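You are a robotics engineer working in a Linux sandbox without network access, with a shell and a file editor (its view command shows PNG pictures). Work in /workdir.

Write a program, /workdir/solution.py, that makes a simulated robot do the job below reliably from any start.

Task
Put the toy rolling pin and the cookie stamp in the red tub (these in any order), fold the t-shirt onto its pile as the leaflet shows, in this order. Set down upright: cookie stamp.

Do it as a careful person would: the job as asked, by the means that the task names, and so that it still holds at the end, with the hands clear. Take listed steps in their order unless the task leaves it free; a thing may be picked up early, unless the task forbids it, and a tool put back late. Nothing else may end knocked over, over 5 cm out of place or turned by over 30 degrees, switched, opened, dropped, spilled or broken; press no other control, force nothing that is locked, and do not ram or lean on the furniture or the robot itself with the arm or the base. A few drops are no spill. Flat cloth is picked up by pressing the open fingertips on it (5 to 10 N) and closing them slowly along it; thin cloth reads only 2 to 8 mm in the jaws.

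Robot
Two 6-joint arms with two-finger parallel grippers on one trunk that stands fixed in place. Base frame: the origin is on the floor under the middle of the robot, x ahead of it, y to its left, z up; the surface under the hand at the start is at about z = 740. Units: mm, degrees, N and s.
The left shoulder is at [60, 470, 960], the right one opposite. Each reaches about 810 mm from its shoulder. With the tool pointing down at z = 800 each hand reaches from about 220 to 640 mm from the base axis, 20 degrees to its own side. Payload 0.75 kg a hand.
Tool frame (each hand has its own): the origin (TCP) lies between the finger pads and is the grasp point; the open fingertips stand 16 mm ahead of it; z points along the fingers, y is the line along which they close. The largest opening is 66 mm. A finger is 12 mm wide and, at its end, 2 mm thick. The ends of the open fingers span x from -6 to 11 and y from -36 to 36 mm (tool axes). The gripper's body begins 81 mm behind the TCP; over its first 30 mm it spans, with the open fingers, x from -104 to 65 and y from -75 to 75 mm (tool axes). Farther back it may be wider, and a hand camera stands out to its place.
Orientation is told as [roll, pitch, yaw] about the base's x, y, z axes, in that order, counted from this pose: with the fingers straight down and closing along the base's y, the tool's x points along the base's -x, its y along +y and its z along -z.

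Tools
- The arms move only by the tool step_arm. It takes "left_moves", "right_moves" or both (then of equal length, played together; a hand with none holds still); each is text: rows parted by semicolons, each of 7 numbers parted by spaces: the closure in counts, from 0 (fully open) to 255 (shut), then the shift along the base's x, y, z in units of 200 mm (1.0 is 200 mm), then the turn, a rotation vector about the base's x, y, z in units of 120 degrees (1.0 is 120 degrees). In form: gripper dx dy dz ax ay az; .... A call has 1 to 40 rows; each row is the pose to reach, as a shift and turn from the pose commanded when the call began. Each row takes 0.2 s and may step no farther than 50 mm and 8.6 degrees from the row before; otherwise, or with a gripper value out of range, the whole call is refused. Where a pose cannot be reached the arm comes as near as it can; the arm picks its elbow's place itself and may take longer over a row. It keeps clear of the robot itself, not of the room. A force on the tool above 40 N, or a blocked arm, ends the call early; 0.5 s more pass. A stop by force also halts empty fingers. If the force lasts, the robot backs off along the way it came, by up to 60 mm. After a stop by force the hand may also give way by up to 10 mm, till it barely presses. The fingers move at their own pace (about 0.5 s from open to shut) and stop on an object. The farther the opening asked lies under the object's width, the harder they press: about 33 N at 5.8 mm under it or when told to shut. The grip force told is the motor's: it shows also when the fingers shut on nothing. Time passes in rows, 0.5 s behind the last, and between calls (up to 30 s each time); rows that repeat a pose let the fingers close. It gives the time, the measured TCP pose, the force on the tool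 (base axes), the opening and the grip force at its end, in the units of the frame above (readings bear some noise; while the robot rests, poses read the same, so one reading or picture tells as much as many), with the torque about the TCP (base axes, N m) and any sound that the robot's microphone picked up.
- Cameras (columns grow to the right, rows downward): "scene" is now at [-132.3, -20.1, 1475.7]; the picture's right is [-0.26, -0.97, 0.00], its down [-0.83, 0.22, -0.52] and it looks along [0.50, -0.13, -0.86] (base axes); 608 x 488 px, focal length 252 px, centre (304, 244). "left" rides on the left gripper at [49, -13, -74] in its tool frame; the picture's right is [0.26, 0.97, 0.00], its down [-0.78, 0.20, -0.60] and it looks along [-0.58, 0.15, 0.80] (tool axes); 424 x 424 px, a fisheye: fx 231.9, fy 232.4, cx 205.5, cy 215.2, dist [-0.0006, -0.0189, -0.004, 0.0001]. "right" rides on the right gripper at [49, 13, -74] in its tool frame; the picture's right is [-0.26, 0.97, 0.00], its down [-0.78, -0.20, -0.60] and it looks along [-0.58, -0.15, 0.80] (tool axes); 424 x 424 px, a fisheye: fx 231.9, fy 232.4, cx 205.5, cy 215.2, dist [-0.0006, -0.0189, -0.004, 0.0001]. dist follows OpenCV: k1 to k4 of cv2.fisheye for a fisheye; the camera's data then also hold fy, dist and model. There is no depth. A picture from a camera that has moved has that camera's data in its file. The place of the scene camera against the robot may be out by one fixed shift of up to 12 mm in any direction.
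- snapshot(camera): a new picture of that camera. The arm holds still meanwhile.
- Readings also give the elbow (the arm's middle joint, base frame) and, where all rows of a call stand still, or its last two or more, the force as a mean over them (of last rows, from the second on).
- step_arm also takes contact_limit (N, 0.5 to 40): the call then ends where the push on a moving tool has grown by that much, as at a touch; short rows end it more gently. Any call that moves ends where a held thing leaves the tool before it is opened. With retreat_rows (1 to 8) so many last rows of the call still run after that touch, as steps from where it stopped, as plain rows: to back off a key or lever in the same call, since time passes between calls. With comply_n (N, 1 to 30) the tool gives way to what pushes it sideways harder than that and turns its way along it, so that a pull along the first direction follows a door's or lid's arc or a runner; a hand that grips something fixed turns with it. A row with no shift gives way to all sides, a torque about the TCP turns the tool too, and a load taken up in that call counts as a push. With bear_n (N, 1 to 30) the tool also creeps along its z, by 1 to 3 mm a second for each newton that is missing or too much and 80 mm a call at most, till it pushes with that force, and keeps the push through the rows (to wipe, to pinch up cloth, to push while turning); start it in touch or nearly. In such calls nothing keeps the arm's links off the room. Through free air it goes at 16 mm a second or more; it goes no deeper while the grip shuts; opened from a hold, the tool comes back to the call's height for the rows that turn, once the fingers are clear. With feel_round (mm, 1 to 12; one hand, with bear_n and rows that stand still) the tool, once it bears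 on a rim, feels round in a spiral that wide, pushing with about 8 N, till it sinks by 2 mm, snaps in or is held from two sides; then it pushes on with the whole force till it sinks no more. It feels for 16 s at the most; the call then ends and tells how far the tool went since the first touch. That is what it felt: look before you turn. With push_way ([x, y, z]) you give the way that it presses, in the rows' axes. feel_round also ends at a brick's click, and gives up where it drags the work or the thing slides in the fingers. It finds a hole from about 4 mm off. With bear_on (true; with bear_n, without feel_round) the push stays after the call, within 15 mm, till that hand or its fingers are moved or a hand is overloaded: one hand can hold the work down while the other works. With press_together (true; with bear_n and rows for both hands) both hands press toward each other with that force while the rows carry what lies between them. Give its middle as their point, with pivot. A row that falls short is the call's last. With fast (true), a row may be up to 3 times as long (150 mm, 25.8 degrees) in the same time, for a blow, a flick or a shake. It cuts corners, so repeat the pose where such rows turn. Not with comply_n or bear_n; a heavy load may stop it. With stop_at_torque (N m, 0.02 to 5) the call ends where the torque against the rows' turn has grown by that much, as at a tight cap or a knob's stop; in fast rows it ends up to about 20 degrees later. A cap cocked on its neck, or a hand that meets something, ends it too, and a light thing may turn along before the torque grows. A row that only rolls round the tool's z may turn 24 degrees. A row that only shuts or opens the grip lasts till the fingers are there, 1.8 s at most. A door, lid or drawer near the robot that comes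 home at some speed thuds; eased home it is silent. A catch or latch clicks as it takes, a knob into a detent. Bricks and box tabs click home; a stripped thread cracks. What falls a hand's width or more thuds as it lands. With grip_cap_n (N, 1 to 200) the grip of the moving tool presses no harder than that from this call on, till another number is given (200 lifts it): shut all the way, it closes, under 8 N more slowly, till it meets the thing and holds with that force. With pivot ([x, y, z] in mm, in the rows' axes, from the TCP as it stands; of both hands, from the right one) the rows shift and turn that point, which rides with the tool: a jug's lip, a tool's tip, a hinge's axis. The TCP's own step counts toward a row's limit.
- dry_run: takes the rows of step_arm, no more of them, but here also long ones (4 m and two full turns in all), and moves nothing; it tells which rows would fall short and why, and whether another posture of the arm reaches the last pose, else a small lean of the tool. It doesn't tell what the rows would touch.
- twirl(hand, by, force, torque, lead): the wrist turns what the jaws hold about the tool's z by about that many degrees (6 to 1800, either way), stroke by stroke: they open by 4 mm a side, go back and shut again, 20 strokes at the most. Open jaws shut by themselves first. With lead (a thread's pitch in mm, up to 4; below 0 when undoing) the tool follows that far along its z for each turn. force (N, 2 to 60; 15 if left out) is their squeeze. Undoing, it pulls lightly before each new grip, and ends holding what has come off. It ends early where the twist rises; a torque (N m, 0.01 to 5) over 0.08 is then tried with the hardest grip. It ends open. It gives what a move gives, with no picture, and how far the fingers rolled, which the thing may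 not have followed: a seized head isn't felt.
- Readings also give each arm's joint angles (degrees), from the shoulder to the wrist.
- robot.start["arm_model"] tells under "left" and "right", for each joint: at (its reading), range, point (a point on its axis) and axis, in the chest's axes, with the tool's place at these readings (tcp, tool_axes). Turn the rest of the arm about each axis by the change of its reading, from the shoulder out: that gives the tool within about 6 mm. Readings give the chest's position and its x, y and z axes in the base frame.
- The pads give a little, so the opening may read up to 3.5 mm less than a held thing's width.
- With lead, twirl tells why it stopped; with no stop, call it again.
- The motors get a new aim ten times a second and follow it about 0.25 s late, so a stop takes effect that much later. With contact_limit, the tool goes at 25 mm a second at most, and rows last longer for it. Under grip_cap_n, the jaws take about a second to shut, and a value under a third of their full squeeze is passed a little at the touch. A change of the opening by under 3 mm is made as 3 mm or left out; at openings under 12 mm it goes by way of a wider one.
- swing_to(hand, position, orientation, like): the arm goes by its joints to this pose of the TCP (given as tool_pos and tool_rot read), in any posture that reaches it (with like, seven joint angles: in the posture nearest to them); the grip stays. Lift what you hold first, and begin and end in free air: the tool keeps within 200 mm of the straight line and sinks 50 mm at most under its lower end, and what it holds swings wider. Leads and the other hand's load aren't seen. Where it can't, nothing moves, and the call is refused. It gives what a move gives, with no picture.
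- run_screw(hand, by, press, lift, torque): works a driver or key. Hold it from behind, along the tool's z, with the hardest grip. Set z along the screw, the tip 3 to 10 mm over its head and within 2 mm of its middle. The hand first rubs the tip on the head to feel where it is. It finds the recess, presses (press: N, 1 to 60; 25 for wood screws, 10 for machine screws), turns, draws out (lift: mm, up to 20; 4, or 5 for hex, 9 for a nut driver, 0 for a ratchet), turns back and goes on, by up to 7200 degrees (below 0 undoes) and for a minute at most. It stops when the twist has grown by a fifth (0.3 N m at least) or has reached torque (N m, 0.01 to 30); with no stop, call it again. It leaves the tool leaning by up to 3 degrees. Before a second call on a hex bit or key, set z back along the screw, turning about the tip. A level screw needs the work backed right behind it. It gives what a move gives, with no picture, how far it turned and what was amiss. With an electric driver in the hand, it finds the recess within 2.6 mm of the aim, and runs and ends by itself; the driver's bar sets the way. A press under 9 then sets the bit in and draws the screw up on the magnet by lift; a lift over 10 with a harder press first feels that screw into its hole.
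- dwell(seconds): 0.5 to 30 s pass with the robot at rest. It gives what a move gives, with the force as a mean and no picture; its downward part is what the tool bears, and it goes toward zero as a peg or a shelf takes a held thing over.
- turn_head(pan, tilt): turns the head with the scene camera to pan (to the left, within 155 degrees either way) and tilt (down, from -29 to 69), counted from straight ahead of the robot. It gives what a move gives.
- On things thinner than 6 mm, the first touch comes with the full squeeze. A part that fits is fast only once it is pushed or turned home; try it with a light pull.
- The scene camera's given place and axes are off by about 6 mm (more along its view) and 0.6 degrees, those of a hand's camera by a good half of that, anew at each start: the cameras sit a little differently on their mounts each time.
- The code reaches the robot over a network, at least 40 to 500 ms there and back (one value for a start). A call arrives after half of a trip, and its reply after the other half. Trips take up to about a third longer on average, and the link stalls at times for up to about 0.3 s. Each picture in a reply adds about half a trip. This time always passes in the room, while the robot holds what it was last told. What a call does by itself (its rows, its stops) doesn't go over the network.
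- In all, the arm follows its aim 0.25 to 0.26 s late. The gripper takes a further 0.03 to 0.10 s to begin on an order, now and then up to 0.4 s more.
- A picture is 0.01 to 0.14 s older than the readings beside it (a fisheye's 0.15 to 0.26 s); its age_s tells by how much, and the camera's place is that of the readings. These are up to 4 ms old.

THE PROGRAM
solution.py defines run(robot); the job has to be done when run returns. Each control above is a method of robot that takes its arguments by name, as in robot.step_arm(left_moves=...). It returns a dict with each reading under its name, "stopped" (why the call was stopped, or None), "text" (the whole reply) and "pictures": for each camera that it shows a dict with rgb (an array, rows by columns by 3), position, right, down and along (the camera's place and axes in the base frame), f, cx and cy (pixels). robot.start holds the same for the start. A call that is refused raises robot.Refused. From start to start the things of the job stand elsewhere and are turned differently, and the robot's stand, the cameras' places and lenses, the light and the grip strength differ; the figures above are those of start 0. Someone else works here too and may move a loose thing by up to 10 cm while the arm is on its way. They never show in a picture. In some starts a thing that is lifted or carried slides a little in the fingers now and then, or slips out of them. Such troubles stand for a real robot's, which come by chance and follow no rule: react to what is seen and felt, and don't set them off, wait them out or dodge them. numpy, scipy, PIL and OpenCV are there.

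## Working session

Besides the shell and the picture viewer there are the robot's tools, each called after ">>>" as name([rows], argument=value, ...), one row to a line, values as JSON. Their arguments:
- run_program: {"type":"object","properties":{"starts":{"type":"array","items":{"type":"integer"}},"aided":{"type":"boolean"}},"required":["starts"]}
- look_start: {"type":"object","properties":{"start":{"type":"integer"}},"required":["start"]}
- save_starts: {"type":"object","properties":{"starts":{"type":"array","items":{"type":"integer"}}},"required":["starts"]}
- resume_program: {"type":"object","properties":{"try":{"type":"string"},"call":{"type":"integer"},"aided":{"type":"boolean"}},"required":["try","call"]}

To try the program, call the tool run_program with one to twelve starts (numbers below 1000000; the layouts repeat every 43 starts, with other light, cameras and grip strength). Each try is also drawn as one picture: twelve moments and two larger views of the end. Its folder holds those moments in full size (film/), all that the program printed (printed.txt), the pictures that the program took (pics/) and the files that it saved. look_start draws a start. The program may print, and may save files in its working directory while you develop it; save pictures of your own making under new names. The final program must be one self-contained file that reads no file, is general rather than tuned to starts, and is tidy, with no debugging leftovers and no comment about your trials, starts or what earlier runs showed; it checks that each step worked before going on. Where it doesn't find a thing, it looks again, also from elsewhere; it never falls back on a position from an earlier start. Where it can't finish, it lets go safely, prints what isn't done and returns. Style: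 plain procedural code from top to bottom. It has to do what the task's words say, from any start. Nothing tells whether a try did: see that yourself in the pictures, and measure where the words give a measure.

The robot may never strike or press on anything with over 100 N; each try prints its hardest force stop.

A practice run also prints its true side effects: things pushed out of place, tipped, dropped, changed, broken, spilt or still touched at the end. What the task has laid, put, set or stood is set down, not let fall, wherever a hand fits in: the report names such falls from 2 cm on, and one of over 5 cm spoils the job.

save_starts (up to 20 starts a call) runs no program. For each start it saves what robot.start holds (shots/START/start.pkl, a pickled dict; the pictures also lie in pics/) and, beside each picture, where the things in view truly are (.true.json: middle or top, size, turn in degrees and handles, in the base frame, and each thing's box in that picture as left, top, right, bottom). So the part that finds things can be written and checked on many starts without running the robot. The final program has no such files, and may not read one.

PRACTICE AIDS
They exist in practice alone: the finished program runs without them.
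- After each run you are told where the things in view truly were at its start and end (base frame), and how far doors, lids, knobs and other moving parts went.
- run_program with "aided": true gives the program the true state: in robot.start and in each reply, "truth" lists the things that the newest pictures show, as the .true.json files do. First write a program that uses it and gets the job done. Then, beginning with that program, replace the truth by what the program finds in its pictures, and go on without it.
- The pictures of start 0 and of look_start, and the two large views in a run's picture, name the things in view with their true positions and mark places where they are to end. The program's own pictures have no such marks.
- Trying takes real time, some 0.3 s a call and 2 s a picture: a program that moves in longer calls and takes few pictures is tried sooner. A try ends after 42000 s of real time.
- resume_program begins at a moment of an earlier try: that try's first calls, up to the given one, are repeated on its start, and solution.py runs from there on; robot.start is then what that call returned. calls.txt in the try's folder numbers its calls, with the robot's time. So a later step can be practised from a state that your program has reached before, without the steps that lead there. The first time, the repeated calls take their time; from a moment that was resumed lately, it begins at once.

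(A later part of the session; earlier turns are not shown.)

```bash
cd /workdir && cat src/z_dev.py && cat sz.sh gr.py && ls runs | tail -30 && ls q
```

```text
# ================================================================ development harness
import os, time, traceback
def L(*a):
    with open('log.txt','a') as f: print(*a,file=f)
def I(x):
    if isinstance(x,dict): return {k[0]:I(v) for k,v in x.items()}
    if isinstance(x,str): return x
    return np.round(np.asarray(x,float)).astype(int).tolist()
def J(*a): return ' '.join(str(I(x)) for x in a).replace(', ',',').replace("'",'')
def note(*a): L('  N',J(*a))
D=SimpleNamespace(n=0,T={},t0=time.time(),m=0,ims=[])
def caller():
    return '<'.join([f.name for f in traceback.extract_stack()[::-1] if f.name not in ('caller','step_arm','play','move','go','<module>','run','<lambda>','match','snapshot','look','wrapper','real_run') and 'solution' in f.filename or f.filename=='<string>' and f.name!='<module>'][:2])
class Logged:
    def __init__(s,r): s.r=r; s.start=r.start; s.Refused=r.Refused
    def keep(s,r):
        D.n+=1
        for t in r.get('truth',[]): D.T[t['name']]=t
        return r
    def snapshot(s,**k): return s.keep(s.r.snapshot(**k))
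    def turn_head(s,**k): L('head',k); return s.keep(s.r.turn_head(**k))
    def step_arm(s,**k):
        r=s.keep(s.r.step_arm(**k)); old=state.reply; state.reply=r
        for h in HANDS:
            if h+'_moves' in k: L(f"#{D.n} {r['time_s']:.0f} [{time.time()-D.t0:.0f}] {caller()} {h[0]}",J(state.pose[h][:6],'e',read_pose(h)[:3]-here(h),'F',r[h+'_wrist_force']),'w',gap(h),J('q',r[h+'_joint angles']),'!! '+r['stopped'] if r['stopped'] else '')
        for l in r['text'].split('\n'):
            if l and not any(l.startswith(k) for k in ('time_s','left_','right_','chest','head','right joints','left joints','stopped','stops so')): L('  !>',l)
        return r
_match=match
def match(camera,image,shape,place,yaw,shift,twist,radius,blur=4):
    m=_match(camera,image,shape,place,yaw,shift,twist,radius,blur); D.m+=1
    L(f'  M{D.m} #{D.n}',caller(),J(m.place,m.yaw,'d',(m.place-place)[:2]),'fit %.2f'%m.fit)
    g=radius*1.15/100; im=np.stack([plan_view(camera,np.ascontiguousarray(camera['rgb'][...,c]),m.place,100,g) for c in(2,1,0)],-1)
    k=silhouette(camera,shape,m.place,m.yaw,100,g); im[plan_view(camera,camera['clear'],m.place,100,g)<.5]//=2; im[cv2.dilate(k,np.ones((3,3)))>k]=(255,0,255); im[98:103,100]=im[100,98:103]=255; im=im[::-1,::-1].copy()
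    cv2.putText(im,f'M{D.m} {m.fit:.2f}',(2,12),0,.45,(0,255,255),1); D.ims.append(im)
    ims=D.ims+[im*0]*(-len(D.ims)%9); cv2.imwrite('matches.png',np.vstack([np.hstack(ims[i:i+9]) for i in range(0,len(ims),9)]))
    return m
def joints(h,s):
    p,R=tool_frame(s); w=p-200*R[:,2]-SHOULDER[h]; az=heading(w); (_,e1,_),r=arm_angles(h,p,R); e1=np.radians(e1)
    f=w-306*(np.cos(e1)*unit(az)+np.sin(e1)*UP); f/=np.linalg.norm(f)
    n=unit(az+90); m=np.cross(f,R[:,2]); q6=np.degrees(np.arctan2(np.linalg.norm(m),f@R[:,2])); m/=np.linalg.norm(m)
    q5=np.degrees(np.arctan2(np.cross(n,m)@f,n@m)); q7=np.degrees(np.arctan2(np.cross(m,R[:,1])@R[:,2],m@R[:,1]))
    return az,78.8-np.degrees(e1),q5,q6,q7,r
_play=play
def play(poses,*a):
    for h,ps in poses.items():
        q=np.array([joints(h,s) for s in ps]); bad=(np.abs(q[:,4])>168)|(q[:,3]<10)|(q[:,3]>122)|(q[:,5]<130)|(np.abs(q[:,2])>100)
        if bad.any(): L('  ! wrist',caller(),h,J(q[bad.argmax()],ps[bad.argmax()]))
        sl=[slack(h,s) for s in ps]
        if min(sl)<-4: L('  ! short',caller(),h,J(min(sl),ps[np.argmin(sl)]))
    n=len(ps); ds=[apart(*[poses[h][i] if h in poses else state.pose[h] for h in HANDS]) for i in range(n)]; i=np.argmin([d.min() for d in ds])
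    if ds[i].min()<160: L('  ! near',caller(),i,n,J(ds[i].min(),np.unravel_index(ds[i].argmin(),(3,3))))
    return _play(poses,*a)
def shirt_truth(tag):
    t=D.T.get('teal t-shirt',{}); L('  T',tag,D.n,J(*[x for k in('top_z','corners','own_corners','neck') if k in t for x in(k[:3],t[k])]))
def view(tag,z=742,yaw=15):
    park('left','right'); o=trace_shirt(look('scene'),z+3).points; p=at((o.min(0)+o.max(0))/2,z)
    go('right',at(p+25*unit(yaw),z+270),yaw,-6*unit(yaw),66,step=48); c=look('right'); shirt_truth(tag)
    im=np.stack([plan_view(c,np.ascontiguousarray(c['rgb'][...,k]),p+6*UP,240,1.) for k in(2,1,0)],-1)[::-1,::-1][(20 if tag=='1' else 95):(461 if tag=='1' else 386),95:386].copy()
    im[20::50,::5]=255; im[::5,45::50]=255; cv2.imwrite(f'view_{tag}.png',im); park('right')
def side_view(tag):
    c=look('scene'); u,v=[int(x) for x in pixels(c,here('right')-90*UP)]; im=np.pad(c['rgb'][...,::-1],((60,60),(60,60),(0,0)))[v:v+120,u:u+120]
    cv2.imwrite(f'view_{tag}.png',cv2.resize(im,None,fx=2.5,fy=2.5,interpolation=cv2.INTER_CUBIC))
def pile_truth(tag):
    L('  P',tag,D.n,*[J(t['centre'],t['yaw']+90) for n,t in sorted(D.T.items()) if n.startswith('folded')])
def grade(pile):
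    o=trace_shirt(look('scene'),PILE_TOP+14).points; q=(o-pile.place)@turn(pile.yaw*UP); st=[q[abs(q[:,0]-u)<12,1] for u in(-70,-25,25,65)]
    L('  G',J('u',[q[:,0].min(),q[:,0].max()],'l',[s.max() if len(s) else 0 for s in st],'r',[s.min() if len(s) else 0 for s in st]))
    y,t=D.T.get('folded yellow t-shirt'),D.T.get('teal t-shirt')
    if y: f=lambda p:((np.array(p)-y['centre'])@turn((y['yaw']+90)*UP))[...,:2]; L('  G',J('cor',f(t['corners']),'hem',f(t['own_corners'][:2]),'neck',f(t['neck']),'top',t['top_z']))
def after(name,f,before=None):
    g=globals()[name]
    def wrapper(*a,**k):
        if before: before(*a)
        r=g(*a,**k); f(r,*a); return r
    globals()[name]=wrapper
after('calibrate',lambda r:L('  E',ERR()))
after('fetch_pile',lambda r,*a:(pile_truth('work'),L('  B',D.n,ERR())),lambda *a:pile_truth('home'))
after('fold_onto_pile',lambda r,s,p:size('3'))
after('return_pile',lambda r,*a:(pile_truth('back'),size('4')))
after('held_widths',lambda r:r is None or note('held',0,*r))
after('measure_strip',lambda r:note('folded',r.yaw,r.width,span(r.far-r.near)))
after('push_pile',lambda r,p,g,f,*a:note('push',f,p.place,p.yaw,'to',r.place,r.yaw,'goal',g.place,g.yaw))
def again(e):
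    seterr(e); wake(); PL=find_pile((380,-260),80); fold_onto_pile(measure_strip(),PL)
real_run=run
def ALL(): real_run(state.robot)
def wake():
    for h in HANDS:
        if state.pose[h][6]<12: state.pose[h][6]=0
    move({h:[way(here(h)+UP*25),way(here(h))] for h in HANDS})
def run(robot):
    begin(Logged(robot)); L(os.getcwd())
    for n in 'scene','left','right':
        if n not in state.gains: state.gains[n]=colour_gains(robot.snapshot(camera=n)['pictures'][n]['rgb'])
    for f in sorted(os.listdir('/workdir/q')):
        try: os.rename('/workdir/q/'+f,'/workdir/q_'+f); code=open('/workdir/q_'+f).read(); os.remove('/workdir/q_'+f); break
        except OSError: pass
    else: code=open('/workdir/default_job.txt').read()
    L('JOB',code)
    try: exec(code,globals())
    except Trouble as e: L('TROUBLE',e); print('TROUBLE',e)
    except Exception: L('TROUBLE',traceback.format_exc()); print(traceback.format_exc()[-400:])
def links(h,s):
    p,R=tool_frame(s); (az,e1,_),r=arm_angles(h,p,R); e1=np.radians(e1)
    return [SHOULDER[h],SHOULDER[h]+306*(np.cos(e1)*unit(az)+np.sin(e1)*UP),p-200*R[:,2],p-90*R[:,2]]
def apart(l,r):
    t=np.linspace(0,1,16)[:,None]; A,B=links('left',l),links('right',r)
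    return np.array([[np.linalg.norm((A[i]+t*(A[i+1]-A[i]))[:,None]-(B[j]+t*(B[j+1]-B[j])),axis=2).min() for j in range(3)] for i in range(3)])
def cams(tag,names=('right','left','scene')):
    ims=[]
    for n in names:
        c=look(n); im=c['rgb'][...,::-1]
        if n=='scene':
            u,v=[int(x) for x in pixels(c,here('right')-90*UP)]; im=cv2.resize(np.pad(im,((70,70),(70,70),(0,0)))[v:v+140,u:u+140],(300,300),interpolation=cv2.INTER_CUBIC)
        else: im=cv2.resize(im[::-1,::-1],(300,300),interpolation=cv2.INTER_AREA)
        ims.append(im)
    cv2.imwrite(f'cam_{tag}.png',np.vstack(ims))
def plan(tag,c=None,z=748):
    c=c or look('scene'); im=np.stack([plan_view(c,np.ascontiguousarray(c['rgb'][...,k]),at((500,-70),z),150,1.8) for k in(2,1,0)],-1)[::-1,::-1][:,50:251].copy(); cv2.imwrite(f'view_{tag}.png',im)
def profile(pile,tag='5',side=90):
    n=unit(pile.yaw+side); go('right',at(pile.place-170*n,900),pile.yaw+side,10*n,66,step=48); go('right',at(pile.place-150*n,800),None,46*n); c=look('right')
    u,z=np.meshgrid(np.arange(-125,126,1.)*np.sign(side),np.arange(850,729,-1.)); pts=at(pile.place-30*n,0)+u[...,None]*unit(pile.yaw)+z[...,None]*UP
    a,b=pixels(c,pts); cv2.imwrite(f'view_{tag}.png',cv2.remap(c['rgb'][...,::-1].copy(),a.astype(np.float32),b.astype(np.float32),cv2.INTER_CUBIC)); go('right',at(pile.place-170*n,900),None,10*n); park('right')
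_carry=carry
def carry(ways,step):
    _carry(ways,step)
    if 'fold_sides_in' in caller() and here('left')[2]>1040 and state.robot.start.get('truth') is not None:
        look('scene'); t=D.T.get('teal t-shirt',{}); l=here('left'); R=turn(heading(here('right')-l)*UP); L('  N hang',J((np.array(t['own_corners'])-at(l,740))@R))
def ERR(): return str(np.round(np.r_[state.errors['left'],state.errors['right'],state.head_error[:2]],2).tolist()).replace(' ','')
def seterr(e):
    e=np.array(e,float); state.errors=dict(zip(HANDS,e[:12].reshape(2,6))); state.head_error=at(e[12:],0)
    for h in HANDS: resync(h)
def packet(pile): return (shirt_outlines(PACKET_TOP)[0] - pile.place) * (1, 1, 0) @ turn(pile.yaw * UP)
def tuck_test(e,place=None,yaw=None):
    seterr(e); wake(); view('3',795); y=D.T.get('folded yellow t-shirt'); p=SimpleNamespace(place=np.array(place or y['centre']),yaw=yaw or y['yaw']+90)
    D.T.setdefault('folded yellow t-shirt',dict(centre=p.place,yaw=p.yaw-90))
    grade(p); square_up(SimpleNamespace(place=np.array(place),yaw=yaw) if place else p); view('4',795); grade(p); pile_truth('after')
after('tub_past_hand',lambda r,*a:L('  N stamp at spot',r[1]))
def lift_test(e,yaw,pile):
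    seterr(e); pile=SimpleNamespace(place=at(pile,768),yaw=pile[2]); along=unit(yaw)
    for h in HANDS: state.pose[h][6]=0
    l,r=here('left'),here('right'); middle,half=(l+r)/2,span(l-r)/2+5; out=[(gap('left'),gap('right'))]
    lift=[across(at(middle+o*along,CLOTH+z),yaw,half,ln) for o,z,ln in((0,40,PINCH_LEANS),(5,90,PINCH_LEANS),(10,140,CARRY_LEANS),(0,190,CARRY_LEANS),(-15,240,CARRY_LEANS))]
    for ln in lift+laying_lines(pile,half)[0]:
        move(dict(zip(HANDS,zip(ln))),45); out.append((gap('left'),gap('right')))
    L('  G',J(l,r,half),out)
def tilt_test(e):
    import pickle
    seterr(e); state.pose['left'][6]=0; p=here('left'); y=state.pose['left'][3]; c=p-7*unit(y)+9*UP; out=[]
    for t in 0,15,30,50,-15,-30:
        ln=13-t; g=c+(p-c)@turn(-t*unit(y-90)).T; g[2]=max(g[2],p[2])
        move({'left':[way(opening=46),way(),way(p+20*UP),way(g+20*UP,y,ln*unit(y)),way(g)]},step=20); close_on(TOYS['rolling pin'])
        move({'left':[way(at(g,TABLE+140)),way(at(p,TABLE+140),0,13*unit(0))]},step=30)
        if abs(t)<40: go('left',at(p,TABLE+85),step=30)
        out.append((t,look('left'),read_pose('left'))); L('  G',t,gap('left'),J(read_pose('left'),D.T.get('toy rolling pin',{}).get('centre',0)))
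        move({'left':[way(at(p,TABLE+140)),way(at(g,TABLE+140),y,ln*unit(y)),way(g+15*UP)]},step=30); go('left',g,step=8,touching=True)
    pickle.dump(out,open('tilt.pkl','wb'))
after('hangs_level',lambda r,*a:L('  G level',r))
def dangle_test(e,t,when):
    global close_on,hangs_level
    seterr(e); state.pose['left'][6]=0; release(TOYS['rolling pin']); real=close_on; n=[0]; hl=hangs_level; k=[0]
    def close_on(toy):
        n[0]+=toy.twist>0
        if n[0]==1 and toy.twist:
            p=here('left'); y=state.pose['left'][3]; c=p-7*unit(y)+9*UP; g=c+(p-c)@turn(-t*unit(y-90)).T+10*unit(y); g[2]=max(g[2],p[2])
            move({'left':[way(p+20*UP),way(g+20*UP,y,(13-t)*unit(y)),way(g)]},step=20)
        return real(toy)
    def hangs_level(toy):
        k[0]+=1; r=hl(toy); return True if k[0]<when else r
    put_toys_in_tub(); park(*HANDS)
def smooth_test(e,u=40,o0=34,z=8,force=5,n=1):
    seterr(e); wake(); view('3',795); y=D.T['folded yellow t-shirt']; p=SimpleNamespace(place=np.array(y['centre']),yaw=y['yaw']+90); grade(p)
    for _ in range(n):
        o=folded_outline(p); s=o[np.abs(o[:,0]-u)<12,1]; mid=(s.max()-FLANK+s.min())/2
        pt=at(p.place+u*unit(p.yaw)+mid*unit(p.yaw+90),PILE_TOP+z)
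        g={'right':way(pt,p.yaw,10*unit(p.yaw),o0)}
        move({'right':[g['right']+np.r_[h*UP,0,0,0,0] for h in(110,45)]},step=45); cams('a',('right',))
        low=press(g,force)['right']; cams('b',('right',))
        move({'right':[way(low)]+[way(low,opening=x) for x in np.linspace(o0,66,5)[1:]]+[way()]},step=12,pressing=True); cams('c',('right',))
        move({'right':[way(at(low,PILE_TOP+40)),way(at(low,PILE_TOP+110))]},step=25,touching=True)
    view('4',795); grade(p)
    cv2.imwrite('all.png',np.hstack([cv2.resize(cv2.imread(f),(291,291)) for f in('view_3.png','cam_a.png','cam_b.png','cam_c.png','view_4.png')]))
def scan(tag):
    import pickle
    park('left','right'); o=trace_shirt(look('scene'),PACKET_TOP).points; p=at((o.min(0)+o.max(0))/2,PACKET_TOP); cs=[]
    for du,dv in (-10,-60),(-10,0),(-10,60),(40,60),(40,0),(40,-60),(90,-60),(90,0),(90,60):
        q=at(p+du*unit(15)+dv*unit(105),915); move({'right':[way(q+20*UP,15,-6*unit(15),66),way(q)]},step=48); cs.append(look('right'))
    park('right'); pickle.dump((p,cs,dict(D.T)),open(f'scan_{tag}.pkl','wb'))
def hm_online(p,cs,g=3,half=45):
    zs=np.arange(785,840,1.); hp=[]
    for c in cs:
        l=np.log(c['rgb'].astype(np.float32).sum(2)+30); d=cv2.GaussianBlur(l,(0,0),.7)-cv2.GaussianBlur(l,(0,0),4)
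        hp.append(d/np.sqrt(cv2.GaussianBlur(d*d,(0,0),4)+1e-5))
    g,half=1.5,90; cost=[]; cl=[cv2.erode(c['clear'],np.ones((9,9))) for c in cs]
    for z in zs:
        v=np.array([plan_view(c,h,at(p,z),half,g) for c,h in zip(cs,hp)]); m=np.array([plan_view(c,k,at(p,z),half,g)>.99 for c,k in zip(cs,cl)]); n=m.sum(0)
        cost.append(cv2.GaussianBlur((((v*m).sum(0)**2-(v*v*m).sum(0))/np.maximum(n*(n-1),2)).astype('f'),(0,0),4.5))
    h=cv2.medianBlur(zs[np.argmax(cost,0)].astype('f'),5); c=cs[1]
    teal=cv2.morphologyEx((plan_view(c,tealness(c),at(p,805),half,g)>.4).astype('u1'),cv2.MORPH_CLOSE,np.ones((41,41))); inner=cv2.erode(teal,np.ones((19,19)))>0
    h=cv2.GaussianBlur(h,(0,0),3); i=np.unravel_index((h*inner).argmax(),h.shape)
    return at(p+g*(np.r_[i,0]-half),h[i]),np.median(h[inner])
def top(tag):
    import pickle
    scan(tag); p,cs,_=pickle.load(open(f'scan_{tag}.pkl','rb')); pk,med=hm_online(p,cs); y=D.T['folded yellow t-shirt']; t=D.T['teal t-shirt']
    f=lambda p:((np.array(p)-y['centre'])@turn((y['yaw']+90)*UP))[...,:2]
    L('  G',tag,J('peak',f(pk),pk[2],'med',med,'top',t['top_z'],'cor',f(t['corners']),'neck',f(t['neck']))); return pk
def PL():
    y=D.T['folded yellow t-shirt']; return SimpleNamespace(place=np.array(y['centre']),yaw=y['yaw']+90)
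def spread(pt,yaw,o0=34,o1=66,z=12,drag=0,lean=10):
    pt=at(pt,PILE_TOP+z)
    move({'right':[way(pt+h*UP,yaw,lean*outward_side('right',pt,yaw),o0) for h in(100,45)]},step=45)
    move({'right':[way(pt+14*UP),way(pt-3*UP)]},step=10,touching=True)
    move({'right':[way(pt-3*UP+drag*s,opening=o0+s*(o1-o0)) for s in(.25,.5,.75,1,1)]},step=12,pressing=True)
    move({'right':[way(at(here('right'),PILE_TOP+h)) for h in(40,110)]},step=25,touching=True)
def size(tag):
    park('left','right'); o=trace_shirt(look('scene'),800).points; p=at((o.min(0)+o.max(0))/2,796); n=D.n
    q=at(p+25*unit(15),1065); move({'right':[way(q+20*UP,15,-6*unit(15),66),way(q)]},step=48); c=look('right'); t=D.T['teal t-shirt']; pl=PL()
    k=((plan_view(c,tealness(c),p,160,1.)>.3)).astype('u1'); o=max(cv2.findContours(k,cv2.RETR_EXTERNAL,cv2.CHAIN_APPROX_NONE)[0],key=cv2.contourArea)[:,0,::-1]-160
    f=lambda p:((np.array(p)-pl.place)@turn(pl.yaw*UP))[...,:2]; w=f(p+np.c_[o,0*o[:,0]]); _,(a,b),an=cv2.minAreaRect(w.astype('f'))
    if abs(wrap(an,180))>45: a,b=b,a
    L('  S',tag,n,J('rect',a,b,wrap(an,90),'u',[w[:,0].min(),w[:,0].max()],'v',[w[:,1].min(),w[:,1].max()],'top',t['top_z'],'neck',f(t['neck']),'cor',f(t['corners'])))
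    im=np.stack([plan_view(c,np.ascontiguousarray(c['rgb'][...,k]),p,75,1.8) for k in(2,1,0)],-1)[::-1,::-1].copy(); cv2.imwrite(f'size_{tag}.png',im); park('right')
def pat2(pile,drag):
    right, left = np.percentile(folded_outline(pile)[:, 1], (12, 88)); ways=[]
    for along in 52,-5,-74:
        for aside,d in ((right+28,drag),(left-FLANK-28,-drag),((left+right-FLANK)/2,0)):
            spot = pile.place + along * unit(pile.yaw) + aside * unit(pile.yaw + 90)
            ways += [way(at(spot+s*d*unit(pile.yaw+90), PILE_TOP + height), pile.yaw, 0, 26) for height,s in ((60,0),(36,0),(20,0),(9,.3),(9,1),(9,1),(40,1),(60,1))]
    move({"right": [way(ways[0][:3] + 50 * UP, pile.yaw)] + ways}, touching=True)
#!/bin/bash
cd /workdir; for r in "$@"; do for d in runs/${r}_*; do echo ${d#runs/}; grep -hE "^  S|TROUBLE|Error|!!" $d/log.txt | cut -c1-160; done; done
python3 -c "
import cv2,glob,sys,numpy as np
ims=[cv2.imread(f) for r in sys.argv[1:] for f in sorted(glob.glob(f'runs/{r}_*/size_*.png'))]; ims+=[ims[0]*0]*(-len(ims)%min(12,len(ims)))
cv2.imwrite('v/a.png',np.vstack([np.hstack(ims[i:i+12]) for i in range(0,len(ims),12)]))" "$@"
from off import *
ims=[]
for d in sorted(glob.glob('runs/'+sys.argv[1]),key=lambda d:int(d.split('start')[-1])):
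    ps=sorted(glob.glob(d+'/pics/*_scene.png')); col=[]; txt=''
    cs=[(p,S.trace_shirt(cam(p),S.PACKET_TOP)) for p in ps[-10:]]
    cs=[(p,t) for p,t in cs if t and t.fit<1.9 and np.ptp(t.points[:,0])<270] or [(ps[-1],S.trace_shirt(cam(ps[-1]),S.PACKET_TOP))]
    for p,t in cs[0],cs[-1]:
        c=cam(p); (x,y),(w,h),a=cv2.minAreaRect(t.points[:,:2].astype(np.float32))
        if abs(S.wrap(a,180))>45: w,h=h,w
        im=plan(c,S.at((x,y),S.PACKET_TOP),55,2.6); col.append(im); txt+=f' {w:.0f}x{h:.0f}'
    cv2.putText(col[0],d.split('start')[-1],(2,11),0,.4,(255,255,255),1); ims.append(np.vstack(col)); print(d.split('start')[-1],txt,end=';')
cv2.imwrite('v/a.png',np.hstack(ims))
115_start30
116_start35
117_start39
118_start37
119_start30
120_start268
121_start30
122_start30
123_start39
124_start265
125_start260
126_start268
127_start30
128_start265
129_start35
130_start35
131_start35
132_start35
133_start302
133_start304
133_start305
133_start307
133_start309
133_start313
133_start316
133_start319
133_start322
133_start331
133_start336
133_start340
```

```bash
cd /workdir && cat src/b_vision.py src/c_calib.py src/c_toys.py
```

```text
# ---------------------------------------------------------------- seeing
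# A shape is a list of point sets about a thing's own origin: convex solids, or a flat outline and its holes.

def lathe(*rings):
    """Convex solid about the z axis through these (radius, z) rings."""
    return np.array([radius * unit(angle) + z * UP for radius, z in rings for angle in range(0, 360, 20)])


def rounded_box(length, width, radius, z):
    corners = [np.sign(unit(angle)) * (length / 2 - radius, width / 2 - radius, 0) + radius * unit(angle)
               for angle in np.arange(7.5, 360, 15)]
    return np.array(corners) + z * UP


def mirrored(*half):
    """Flat outline that is symmetric about its x axis."""
    return [np.array([(x, y, 0) for x, y in half] + [(x, -y, 0) for x, y in half[::-1]], float)]


ONTO_SIDE = turn([0, 90, 0]).T
TUB = [np.vstack([rounded_box(210, 115, 20, 0), rounded_box(196, 101, 16, TABLE - TUB_RIM)])]
PIN = [lathe((16, -47), (16, 47)) @ ONTO_SIDE, lathe((8, -80), (8, 80)) @ ONTO_SIDE]
STAMP = [lathe((25, -31), (25, -22), (17, -4)), lathe((8, -4), (8, 10)), lathe((8, 8), (13.5, 14), (13.5, 24), (8, 31))]
SHIRT = mirrored((0, 150), (235, 151), (219, 186), (299, 236), (311, 226), (340, 176),
                 (359, 138), (389, 63), (400, 49), (391, 32), (387, 0))
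PILE = mirrored((-98, 20), (-93, 72), (-78, 87), (64, 88), (78, 74), (84, 58), (94, 50))
PILE_SIZE = np.array([199, 180])
# Cross-sections of a finger in the tool's frame, a little too large: z, least x, most x, thickness.
FINGER = ((20, -9, 13, 5), (0, -13, 17, 12), (-20, -17, 21, 22), (-40, -22, 28, 38), (-55, -28, 34, 52), (-70, -34, 38, 58))
GRIPPER_BODY = np.array([(x, y, z) for x in (-50, 66) for y in (-75, 75) for z in (-66, -220)])
ROBOT_TINT = np.array([0.025, 0, 0])


def colour_gains(rgb):
    """The factors that rid a camera of its colour cast, judged by the robot's own dark grey in its picture."""
    colours = cv2.blur(rgb.astype(np.float32), (5, 5)).reshape(-1, 3)
    colours = colours[colours.min(1) > 15]
    dark = colours[colours.max(1) <= np.percentile(colours.max(1), 30)]
    tints, cast = np.log(dark / dark[:, 1:2]), np.zeros(3)
    for share in 80, 60, 40:
        off = np.abs(tints - cast).max(1)
        cast = np.median(tints[off <= np.percentile(off, share)], 0)
    return np.exp(ROBOT_TINT - cast)


def channels(camera):
    return cv2.split(cv2.GaussianBlur((camera["rgb"] * camera["gains"]).astype(np.float32), (0, 0), 0.6))


def redness(camera):
    red, green, blue = channels(camera)
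    return np.clip(red - 2 * green + blue, 25, 80)


def paleness(camera):
    """High on the toys' light wood, and in a hand's close view also on their glare."""
    red, green, blue = channels(camera)
    glare = np.maximum(green - 210, 0) if camera.get("model") == "fisheye" else 0
    return np.clip(green - blue - 0.35 * np.abs(red - green) + 0.1 * green + glare, 0, 80)


def yellowness(camera):
    red, green, blue = channels(camera)
    return np.clip((np.minimum(red, green) - blue - 0.5 * np.abs(red - green)) / (green + 20), 0.15, 0.35)


def tealness(camera):
    """1 on the shirt, -1 on the table and about 0 on the grey robot."""
    red, green, _ = channels(camera)
    return np.clip(10 * (green - red) / (green + red + 20), -1, 1)


def pixels(camera, points):
    offset = points - camera["position"]
    x, y, depth = offset @ camera["right"], offset @ camera["down"], offset @ camera["along"]
    off_axis = np.hypot(x, y) + 1e-9
    angle = np.arctan2(off_axis, depth)
    if camera.get("model") == "fisheye":
        bent = angle * (1 + sum(k * angle ** (2 * i + 2) for i, k in enumerate(camera["dist"])))
    else:
        bent = np.tan(np.minimum(angle, 1.3))
    scale = np.where(angle < 1.3, bent, 10) / off_axis
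    return camera["cx"] + camera["f"] * scale * x, camera["cy"] + camera.get("fy", camera["f"]) * scale * y


def displaced(camera, rotation, shift):
    turned = {axis: rotation @ camera[axis] for axis in ("right", "down", "along")}
    return {**camera, **turned, "position": rotation @ camera["position"] + shift}


def hide(camera, solid):
    """Leave what lies behind this convex solid out of the camera's clear view."""
    corners = np.stack(pixels(camera, solid), 1).astype(np.int32)
    cv2.fillConvexPoly(camera["clear"], cv2.convexHull(corners), 0)


def hide_fingers(camera, hand):
    tcp, axes = tool_frame(read_pose(hand))
    for side in -1, 1:
        sections = [[(x, side * (gap(hand) / 2 + y), z) for x in (back, front) for y in (-3, thick)]
                    for z, back, front, thick in FINGER]
        for section, following in zip(sections, sections[1:]):
            hide(camera, tcp + np.array(section + following) @ axes.T)


def look(name):
    """A new picture, from its true place; the "clear" mask leaves out the hand's own fingers and the lens's dark rim."""
    camera = {**state.robot.snapshot(camera=name)["pictures"][name], "gains": state.gains[name]}
    clear = np.pad(np.ones_like(camera["rgb"][3:-3, 3:-3, 0], np.float32), 3)
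    if name == "scene":
        return displaced({**camera, "clear": clear}, np.eye(3), state.head_error)
    clear *= cv2.erode((cv2.blur(camera["rgb"].max(2), (5, 5)) >= 14).astype(np.uint8), np.ones((15, 15)))
    camera = displaced({**camera, "clear": clear}, *bend(name, *read_frame(name), state.errors[name]))
    hide_fingers(camera, name)
    return camera


def plan_view(camera, image, centre, half, grain):
    """The image laid onto the level plane through centre; rows run along x, columns along y."""
    offsets = np.arange(-half, half + 1) * grain
    x, y = np.meshgrid(offsets, offsets, indexing="ij")
    column, row = pixels(camera, centre + np.stack([x, y, 0 * x], -1))
    return cv2.remap(image, column.astype(np.float32), row.astype(np.float32), cv2.INTER_LINEAR)


def silhouette(camera, shape, place, yaw, half, grain):
    """The shape as this camera sees it, in the plan view through its place."""
    eye, mask = np.asarray(camera["position"]), np.zeros((2 * half + 1, 2 * half + 1), np.uint8)
    for part in shape:
        points = place + part @ turn(yaw * UP).T
        points = eye + (points - eye) * (place[2] - eye[2]) / (points[:, 2:] - eye[2])
        corners = np.round(8 * ((points - place)[:, 1::-1] / grain + half)).astype(np.int32)
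        solid = np.ptp(part[:, 2]) > 1
        cv2.fillPoly(mask, [cv2.convexHull(corners) if solid else corners], int(solid or part is shape[0]), shift=3)
    return mask.astype(np.float32)


def match(camera, image, shape, place, yaw, shift, twist, radius, blur=4):
    """Find the shape's outline among the image's edges, within shift and twist of a guess.

    Only what is in clear view within radius of the shape's origin counts. Gives the place, the
    yaw and how well the image agrees there, from -1 to 1.
    """
    coarse = np.clip(radius / 40, 2, 6)
    for grain, yaw_step in ((coarse, 2 * np.degrees(coarse / radius)), (coarse / 2.5, 0.4 * np.degrees(coarse / radius))):
        half, room = int(radius / grain), int(np.ceil(shift / grain))
        view = plan_view(camera, image, place, half + room, grain)
        clear = cv2.erode(plan_view(camera, camera["clear"], place, half + room, grain), np.ones((3, 3))) > 0.99
        edges = np.dstack(np.gradient(view)) * clear[..., None]
        disc = np.hypot(*np.mgrid[-half:half + 1, -half:half + 1]) <= half
        closeness = 1 - 0.08 * (np.hypot(*np.mgrid[-room:room + 1, -room:room + 1]) * grain / max(shift, 30)) ** 2
        turns, best = int(twist / yaw_step + 0.5), -np.inf
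        for angle in yaw + yaw_step * np.arange(-turns, turns + 1):
            soft = cv2.GaussianBlur(silhouette(camera, shape, place, angle, half, grain), (0, 0), max(blur / grain, 1))
            score = cv2.matchTemplate(edges, np.dstack(np.gradient(soft)) * disc[..., None], cv2.TM_CCORR) * closeness
            if score.max() > best:
                best, found = score.max(), (np.unravel_index(score.argmax(), score.shape), angle, soft)
        (row, column), yaw, soft = found
        place = place + grain * np.array([row - room, column - room, 0])
        shift, twist = 3 * grain, min(twist, yaw_step)
    window = np.s_[row:row + 2 * half + 1, column:column + 2 * half + 1]
    band = (np.abs(soft - 0.5) < 0.49) & disc
    seen, wanted = view[window][band & clear[window]], soft[band & clear[window]]
    fit = np.corrcoef(seen, wanted)[0, 1] if seen.size > 0.2 * band.sum() and seen.std() > 1e-4 else 0
    return SimpleNamespace(place=place, yaw=yaw, fit=fit)


# ---------------------------------------------------------------- calibration
# The joints read a few degrees off, which would leave one fingertip in the air over thin cloth.

# Where each hand looks from: along and across the shirt, height, yaw, and the size and heading of its lean.
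LOOKOUTS = {"left": ((200, 170, 140, -90, 25, -90), (20, 74, 120, 0, 14, 0)),
            "right": ((240, 20, 150, 15, 18, 15), (200, -40, 140, -90, 20, 90))}
# The unknowns' usual sizes: six joints of each arm, the shirt's shift in x and y, and each picture's own shift.
LIKELY_ERRORS = np.r_[np.tile((0.6, 0.6, 0.7, 2.5, 2.5, 2.5), 2), 8, 8, np.full(12, 4.5)]


def edge_offsets(camera, spots, normals, within):
    """How many pixels along its normal each spot lies from the shirt's edge, and whether an edge is seen there."""
    steps = np.arange(-within, within + 1)
    columns, rows = np.float32(spots.T[..., None] + normals.T[..., None] * steps)
    teal, clear = (cv2.remap(image, columns, rows, cv2.INTER_LINEAR) for image in (tealness(camera), camera["clear"]))
    fall = np.maximum(teal[:, :-2] - teal[:, 2:], 0) * (np.minimum(clear[:, :-2], clear[:, 2:]) > 0.99)
    fall *= np.abs(np.arange(fall.shape[1]) - fall.argmax(1)[:, None]) <= 2
    return fall @ steps[1:-1] / (fall.sum(1) + 1e-9), fall.sum(1) > 1.5


def fit_errors(shots, outline):
    """The joint errors and the outline's shift that lay it on the shirt's edges in all shots; None if none do."""
    ring = np.vstack([np.linspace(corner, following, int(span(following - corner) / 6), endpoint=False)
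                      for corner, following in zip(outline, np.roll(outline, -1, 0))])

    def project(errors):
        joints = dict(zip(HANDS, errors[:12].reshape(2, 6)))
        cameras = [displaced(camera, *bend(hand, *frame, joints[hand])) for hand, frame, camera in shots]
        shifts = at(errors[12:14], 0) + errors[14:].reshape(-1, 3)
        return np.array([np.stack(pixels(camera, ring + shift), 1) for camera, shift in zip(cameras, shifts)])

    errors = np.zeros(len(LIKELY_ERRORS))
    for within in 40, 32, 24, 18, 12, 8, 6, 4:
        spots = project(errors)
        along = np.roll(spots, -1, 1) - np.roll(spots, 1, 1)
        size = np.linalg.norm(along, axis=2)
        normals = along[..., ::-1] * (1, -1) / size[..., None]
        edges = [edge_offsets(shot[2], *lines, within) for shot, *lines in zip(shots, spots, normals)]
        offsets, seen = map(np.array, zip(*edges))
        weights = 1 / np.hypot(1, size[seen] / 12) / np.hypot(1, 3 * offsets[seen] / within)

        def misfit(trial):
            return weights * (((project(trial) - spots) * normals).sum(2) - offsets)[seen]

        errors = least_squares(lambda trial: np.r_[misfit(trial), 3 * trial / LIKELY_ERRORS], errors, max_nfev=4).x
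    return errors if seen.sum(1).min() > 30 and np.median(np.abs(misfit(errors))) < 1 else None


def calibrate():
    """Learn the errors of the joints and of the head camera's place by looking at the spread shirt with both hands."""
    for higher in 0, 40:
        shirt, shots = find_flat_shirt(), []
        for hand, lookouts in LOOKOUTS.items():
            for along, across, height, yaw, lean, toward in lookouts:
                point = at(shirt.point(along, across), TABLE + height + higher)
                move({hand: [way(point + 25 * UP, yaw, lean * unit(toward)), way(point)]}, step=48)
                shots.append((hand, read_frame(hand), look(hand)))
            park(hand)
        errors = fit_errors(shots, shirt.outlines[0])
        if errors is not None:
            state.errors, state.head_error = dict(zip(HANDS, errors[:12].reshape(2, 6))), at(errors[12:14], 0)
            for hand in HANDS:
                state.pose[hand][:6] = read_pose(hand)[:6]
            return


# ---------------------------------------------------------------- toys
# middle, grip and carry are heights over the toy's foot and the table; spot is its place in the tub.

TOYS = {
    "cookie stamp": SimpleNamespace(shape=STAMP, middle=31, grip=34, carry=56, width=29, radius=70, twist=0, spot=(-64, 16, 0)),
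    "rolling pin": SimpleNamespace(shape=PIN, middle=16, grip=7, carry=78, width=31, radius=100, twist=90, spot=(4, -15, 4)),
}
PADS_BEHIND_TIPS = 7
GRIP_LEAN = 13
PROPPED_RISE = 12  # of the pin's middle, when one handle rests on the tub's rim
TUB_SHEEN = 16  # the paleness that light on the tub's floor may have
GOOD_FIT = 0.6


def search(what, finder):
    """What finder makes of the head camera's picture, trying other head poses while it is unsure."""
    park(*HANDS)
    for pan, tilt in (None, None), (-15, 50), (5, 55), (-35, 55), (-15, 62):
        if pan is not None:
            state.reply = state.robot.turn_head(pan=pan, tilt=tilt)
        found = finder(look("scene"))
        if found is not None and found.fit > GOOD_FIT:
            return found
    raise Trouble(f"the {what} is not to be seen")


def find_tub():
    return search("red tub", lambda camera: match(camera, redness(camera), TUB, at((500, 150), TUB_RIM), 0, 300, 90, 150))


def find_toy(name, tub):
    toy, middle = TOYS[name], at(tub.place - (60, 60, 0), TABLE + TOYS[name].middle)
    return search(name, lambda camera: match(camera, paleness(camera), toy.shape, middle, 0, 240, toy.twist, toy.radius))


def holds(toy):
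    return -10 < gap("left") - toy.width < 5


def close_on(toy):
    """Shut the jaws and tell whether the toy is between them."""
    closing = [way(opening=toy.width + 8), way(opening=toy.width - 2), way(opening=0), way()]
    if not move({"left": closing}, touching=True):
        move({"left": closing[2:]}, touching=True)
    return holds(toy)


def pick(toy, found, opening):
    """Look at the toy from close by, grip it and tell whether it is in the jaws."""
    for _ in range(3):
        outward = bearing("left", found.place)
        yaw = outward + 20 + wrap(found.yaw - outward - 20, 180) if toy.twist else outward
        grip = found.place + (toy.grip - toy.middle) * UP
        over = grip + 50 * UP - 15 * unit(yaw)
        move({"left": [way(at(over, TABLE + 130), yaw, 10 * unit(yaw), opening), way(over)]})
        camera = look("left")
        seen = match(camera, paleness(camera), toy.shape, found.place, found.yaw, 45, toy.twist / 4, toy.radius)
        if seen.fit < GOOD_FIT:
            return False
        moved, found = span(seen.place - found.place), seen
        if moved < 20:
            break
    yaw += wrap(found.yaw - yaw, 180) if toy.twist else 0
    grip = at(found.place + PADS_BEHIND_TIPS * unit(yaw), grip[2])
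    if move({"left": [way(grip + 40 * UP, yaw, GRIP_LEAN * unit(yaw)), way(grip)]}, step=20) and close_on(toy):
        return True
    move({"left": [way(opening=opening), way(), way(here("left") + 80 * UP)]})
    return False


def spot_in(tub, toy):
    along, across, yaw = toy.spot
    return at(tub.place + along * unit(tub.yaw) + across * unit(tub.yaw + 90), TUB_FLOOR + toy.middle), tub.yaw + yaw


def hide_toy(camera, toy, place, yaw):
    for part in toy.shape:
        hide(camera, place + 1.05 * part @ turn(yaw * UP).T)


def held_place(toy, pose):
    return pose[:3] - PADS_BEHIND_TIPS * unit(pose[3]) + (toy.middle - toy.grip) * UP


def hangs_level(toy):
    """Whether the hand's camera sees the held toy level; once it has slid, it may dangle and catch on the tub."""
    camera, pose = look("left"), read_pose("left")

    def detail(image):
        small = cv2.resize(image, None, fx=0.25, fy=0.25, interpolation=cv2.INTER_AREA)
        return (small - cv2.GaussianBlur(small, (0, 0), 4))[camera["clear"][2::4, 2::4] > 0]

    pale, fits = detail(paleness(camera)), []
    for tilt, *slid in product((0, -30, 35, 55), range(-24, 25, 6), (-4, 0, 4), (-4, 0, 4)):
        sketch, axes = {**camera, "clear": np.ones_like(camera["clear"])}, turn(pose[3] * UP) @ turn([0, -tilt, 0])
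        for part in toy.shape:
            hide(sketch, held_place(toy, pose) + (part + slid) @ axes.T)
        fits.append((np.corrcoef(detail(1 - sketch["clear"]), pale)[0, 1], tilt))
    return max(fits)[1] == 0


def holds_firm(toy):
    return holds(toy) and (not toy.twist or hangs_level(toy))


def tub_past_hand(toy, tub):
    """Where the head camera sees the tub, past the hand and the toy in it, and whether the stamp is at its spot there."""
    camera, pose, stamp = look("scene"), read_pose("left"), TOYS["cookie stamp"]
    tcp, axes = tool_frame(pose)
    hide(camera, tcp + GRIPPER_BODY @ axes.T)
    hide_fingers(camera, "left")
    hide_toy(camera, toy, held_place(toy, pose), pose[3])
    tub = match(camera, redness(camera), TUB, tub.place, tub.yaw, 130, 40, 150)
    spot = spot_in(tub, stamp)[0]
    seen = match(camera, paleness(camera), stamp.shape, spot, 0, 30, 0, stamp.radius)
    return tub, seen.fit > 0.45 and span(seen.place - spot) < 25


def carry_to_tub(toy, tub):
    """Bring the held toy over the tub, following that if it has been moved.

    Gives the tub as last seen, or None if the toy did not stay firm in the fingers.
    """
    raised, first_yaw, onward = at(here("left"), TABLE + toy.carry + toy.grip), state.pose["left"][3], 0
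    yaw = spot_in(tub, toy)[1] if toy.twist else first_yaw
    move({"left": [way(raised, 0.75 * first_yaw + 0.25 * yaw), way(raised, yaw, GRIP_LEAN * unit(yaw))]}, step=30)
    if not holds_firm(toy):
        return None
    for _ in range(4):
        spot, yaw = spot_in(tub, toy)
        yaw = yaw if toy.twist else bearing("left", spot)
        go("left", at(spot + onward * unit(0), raised[2]), yaw, GRIP_LEAN * unit(yaw), step=30)
        if not holds_firm(toy):
            return None
        seen, stamp_at_spot = tub_past_hand(toy, tub)
        if seen.fit < GOOD_FIT:
            onward = 80  # the gripper covers a tub that lies farther off
        elif span(seen.place - tub.place) > 20:
            tub, onward = seen, 0
        else:
            break
    return SimpleNamespace(place=tub.place, yaw=tub.yaw, stamp_at_spot=stamp_at_spot)


def set_down(low, yaw):
    """Bring the fingertips over this point and lower them to it; false if they were stopped."""
    over = way(at(low, here("left")[2]), yaw, GRIP_LEAN * unit(yaw))
    return move({"left": [over, way(low + 12 * UP)]}, step=15) and go("left", low, step=5, touching=True)


def release(toy):
    move({"left": [way(opening=toy.width + 11), way(), way(at(here("left"), TUB_RIM + 50))]}, step=25)


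def put_back(toy, low, yaw):
    """Return the toy to where it was picked, high enough for a dangling end to clear the tub."""
    if span(here("left") - low) > 20:
        go("left", at(here("left"), TUB_RIM + 105), step=30)
    set_down(low, yaw)
    release(toy)


def set_in_tub(toy, tub):
    """Set the toy that is held over the tub down in it; false if that did not work."""
    spot, yaw, height = spot_in(tub, toy)[0], state.pose["left"][3], here("left")[2]
    spot += PADS_BEHIND_TIPS * unit(yaw)
    for share in 0, 0.2, 0.4:
        if share:
            go("left", at(here("left"), height), step=15)
        arrived = set_down(at(spot + share * (tub.place - spot), TUB_FLOOR + toy.grip - 2), yaw)
        if arrived or not holds(toy):
            break
    arrived = arrived and holds(toy)
    release(toy)
    return arrived


def look_in_tub():
    """The tub as the empty hand sees it, and the toys in it, each marked if it has to be set anew."""
    tub = find_tub()
    for _ in range(3):
        over = at(tub.place - 55 * unit(tub.yaw), TUB_RIM + 60)
        move({"left": [way(over + 50 * UP, tub.yaw, 0, OPEN), way(over)]})
        camera, expected = look("left"), tub
        tub = match(camera, redness(camera), TUB, tub.place, tub.yaw, 130, 30, 150)
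        if tub.fit < GOOD_FIT:
            tub = find_tub()
        elif span(tub.place - expected.place) < 35:
            break
    inside, pale = {}, paleness(camera)
    for name, toy in reversed(TOYS.items()):
        spot, yaw = spot_in(tub, toy)
        for along in 0, 65, 130:
            seen = match(camera, pale, toy.shape, spot + along * unit(tub.yaw), yaw, 45, toy.twist / 4, toy.radius)
            seen.fit *= plan_view(camera, pale, seen.place, 4, 2).mean() > TUB_SHEEN
            if seen.fit > GOOD_FIT or toy.twist:
                break
        seen.astray = (abs((seen.place - spot) @ unit(tub.yaw)) if toy.twist else span(seen.place - spot)) > 22
        if toy.twist and seen.astray:
            seen.place[2] += PROPPED_RISE
        if seen.fit > GOOD_FIT and abs((seen.place - tub.place) @ unit(tub.yaw + 90)) < 45:
            inside[name] = seen
            hide_toy(camera, toy, seen.place, seen.yaw)
    if len(inside) == len(TOYS):
        inside["cookie stamp"].astray = False
    return tub, inside


def put_toys_in_tub():
    placed = set()
    for attempt in range(10):
        tub, inside = look_in_tub()
        wanting = [name for name in TOYS if name not in placed or name not in inside or inside[name].astray]
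        if not wanting:
            return tub
        name = max(wanting, key=lambda name: name in inside)
        toy = TOYS[name]
        found, opening = (inside[name], toy.width + 14) if name in inside else (find_toy(name, tub), 58)
        placed.discard(name)
        if not pick(toy, found, opening):
            continue
        picked_at, picked_yaw = here("left"), state.pose["left"][3]
        tub = carry_to_tub(toy, tub)
        if not holds(toy):
            continue
        needs_room = name == "rolling pin" and name not in inside and attempt < 4
        if tub is None or (needs_room and not tub.stamp_at_spot):
            put_back(toy, picked_at, picked_yaw)
        elif set_in_tub(toy, tub):
            placed.add(name)
    raise Trouble("the toys could not be set in the tub")
```

```bash
cd /workdir && for s in 336 316 302 322; do echo == $s; grep -hE "^  (N|S|P|E|B)|!!" runs/133_start$s/log.txt | grep -v "N push\|stamp at" | cut -c1-170; done; ls runs/133_start336 runs/133_start336/pics; cat off.py
```

```text
== 336
  E [0.4,0.42,-0.03,-1.88,2.34,-2.34,0.37,-0.12,0.17,0.57,-0.35,-2.12,3.04,-10.34]
  N hang [[-7,12,297],[-5,17,173],[299,-6,90],[303,26,217]]
  N held 0 163 167
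  N hang [[-7,14,296],[-1,6,171],[296,-10,99],[301,19,221]]
  N held 0 156 156
  N folded -14 163 389
  P home 80 [375,-498,750] 5 [369,-507,770] 7
  P work 114 [378,-255,750] 16 [374,-255,770] 17
  B 114 [0.4,0.42,-0.03,-1.88,2.34,-2.34,0.37,-0.12,0.17,0.57,-0.35,-2.12,3.04,-10.34]
  N folded -14 163 389
  S 3 124 rect 197 198 1 u [-103,94] v [-104,94] top 816 neck [93,30] cor [[-80,74],[-87,-89],[62,-110],[87,95]]
  P back 160 [382,-501,750] 0 [378,-497,770] 0
  S 4 161 rect 202 196 1 u [-105,97] v [-104,93] top 812 neck [93,29] cor [[-85,78],[-91,-89],[65,-102],[87,94]]
== 316
  E [-0.54,0.04,0.05,0.63,1.3,1.05,-0.43,-0.07,0.02,0.67,-0.09,1.85,-8.23,15.68]
  N hang [[-12,9,296],[-21,10,176],[271,-11,77],[292,46,224]]
  N held 0 161 169
  N hang [[-12,11,296],[-22,8,175],[269,2,81],[296,30,221]]
  N held 0 149 149
  N folded -14 154 393
  P home 80 [405,-437,750] -1 [399,-442,770] 1
  P work 106 [377,-238,750] 16 [371,-237,770] 18
  B 106 [-0.54,0.04,0.05,0.63,1.3,1.05,-0.43,-0.07,0.02,0.67,-0.09,1.85,-8.23,15.68]
  N folded -14 154 392
  S 3 119 rect 203 159 -11 u [-127,88] v [-89,86] top 823 neck [83,-23] cor [[-87,86],[-116,-61],[67,-86],[89,52]]
  P back 148 [408,-446,750] 0 [402,-441,770] 0
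  S 4 149 rect 205 155 -10 u [-128,88] v [-87,82] top 815 neck [80,-25] cor [[-120,-62],[64,-86],[89,52],[-88,86]]
== 302
  E [-0.26,0.75,0.06,-1.77,1.38,-0.84,0.36,0.1,0.2,-1.18,-0.75,1.11,24.21,-7.36]
  N hang [[-2,27,298],[-17,20,159],[289,21,67],[290,67,238]]
  N held 0 151 153
  N folded -15 154 374
  P home 73 [388,-447,750] 7 [384,-456,770] 9
  P work 91 [378,-243,750] 15 [373,-243,770] 17
  B 91 [-0.26,0.75,0.06,-1.77,1.38,-0.84,0.36,0.1,0.2,-1.18,-0.75,1.11,24.21,-7.36]
  N folded -15 154 374
  S 3 104 rect 196 180 -1 u [-108,89] v [-94,86] top 821 neck [85,3] cor [[-76,71],[-96,-72],[72,-92],[89,73]]
  P back 142 [398,-442,750] 8 [393,-441,770] 9
  S 4 143 rect 199 179 -2 u [-115,87] v [-91,87] top 812 neck [82,1] cor [[-88,72],[-101,-78],[70,-94],[88,71]]
== 322
  E [0.74,0.47,-0.18,-3.88,0.65,-3.37,-0.66,-0.22,-0.01,1.43,-0.33,2.6,-8.67,-7.89]
  N hang [[-9,15,308],[-21,0,162],[281,13,69],[299,36,242]]
  N held 0 154 152
  N folded -11 158 395
  P home 76 [498,-589,750] -25 [495,-591,770] -22
  P work 116 [386,-263,750] 19 [379,-265,770] 19
  B 116 [0.74,0.47,-0.18,-3.88,0.65,-3.37,-0.66,-0.22,-0.01,1.43,-0.33,2.6,-8.67,-7.89]
  N folded -11 158 395
  S 3 126 rect 196 165 -7 u [-110,84] v [-90,87] top 821 neck [79,-19] cor [[-80,84],[-101,-70],[78,-85],[82,69]]
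  P back 167 [506,-596,750] -14 [504,-591,770] -14
  S 4 168 rect 197 164 -5 u [-117,86] v [-91,87] top 812 neck [80,-22] cor [[-109,-67],[74,-90],[84,69],[-85,84]]
runs/133_start336:
calls.txt
film
film.png
log.txt
matches.png
pics
printed.txt
size_3.png
size_4.png
solution.py

runs/133_start336/pics:
000_left.json
000_left.png
000_right.json
000_right.png
000_scene.json
000_scene.png
002_scene.json
002_scene.png
004_left.json
004_left.png
007_left.json
007_left.png
011_right.json
011_right.png
013_right.json
013_right.png
017_scene.json
017_scene.png
019_left.json
019_left.png
022_scene.json
022_scene.png
024_left.json
024_left.png
031_scene.json
031_scene.png
037_scene.json
037_scene.png
039_left.json
039_left.png
042_scene.json
042_scene.png
044_left.json
044_left.png
050_left.json
050_left.png
052_left.json
052_left.png
053_scene.json
053_scene.png
059_scene.json
059_scene.png
061_left.json
061_left.png
064_scene.json
064_scene.png
066_left.json
066_left.png
072_scene.json
072_scene.png
074_left.json
074_left.png
079_scene.json
079_scene.png
081_right.json
081_right.png
087_scene.json
087_scene.png
089_scene.json
089_scene.png
091_scene.json
091_scene.png
093_scene.json
093_scene.png
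096_scene.json
096_scene.png
097_scene.json
097_scene.png
105_scene.json
105_scene.png
113_scene.json
113_scene.png
121_scene.json
121_scene.png
129_scene.json
129_scene.png
136_scene.json
136_scene.png
137_scene.json
137_scene.png
139_left.json
139_left.png
140_right.json
140_right.png
147_scene.json
147_scene.png
149_right.json
149_right.png
151_scene.json
151_scene.png
157_scene.json
157_scene.png
165_scene.json
165_scene.png
173_scene.json
173_scene.png
180_scene.json
180_scene.png
186_scene.json
186_scene.png
187_scene.json
187_scene.png
189_right.json
189_right.png
import sys,json,glob,numpy as np,cv2
import solution as S
def cam(p):
    c=json.load(open(p.replace('.png','.json'))); c={k:(np.array(v) if isinstance(v,list) else v) for k,v in c.items()}
    c['rgb']=cv2.imread(p)[...,::-1].copy(); c['gains']=S.colour_gains(cv2.imread(p[:p.rindex('/')+1]+'000'+p[p.rindex('_'):])[...,::-1]); c['clear']=np.ones(c['rgb'].shape[:2],np.float32); return c
def plan(c,centre,half=200,g=1.2,outline=None):
    im=np.stack([S.plan_view(c,np.ascontiguousarray(c['rgb'][...,k]),centre,half,g) for k in(2,1,0)],-1)
    if outline is not None:
        for p in outline[::2]:
            r,k=np.round((p-centre)[:2]/g+half).astype(int)
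            if 0<=r<im.shape[0] and 0<=k<im.shape[1]: im[r,k]=(255,0,255)
    return im[::-1,::-1].copy()
```

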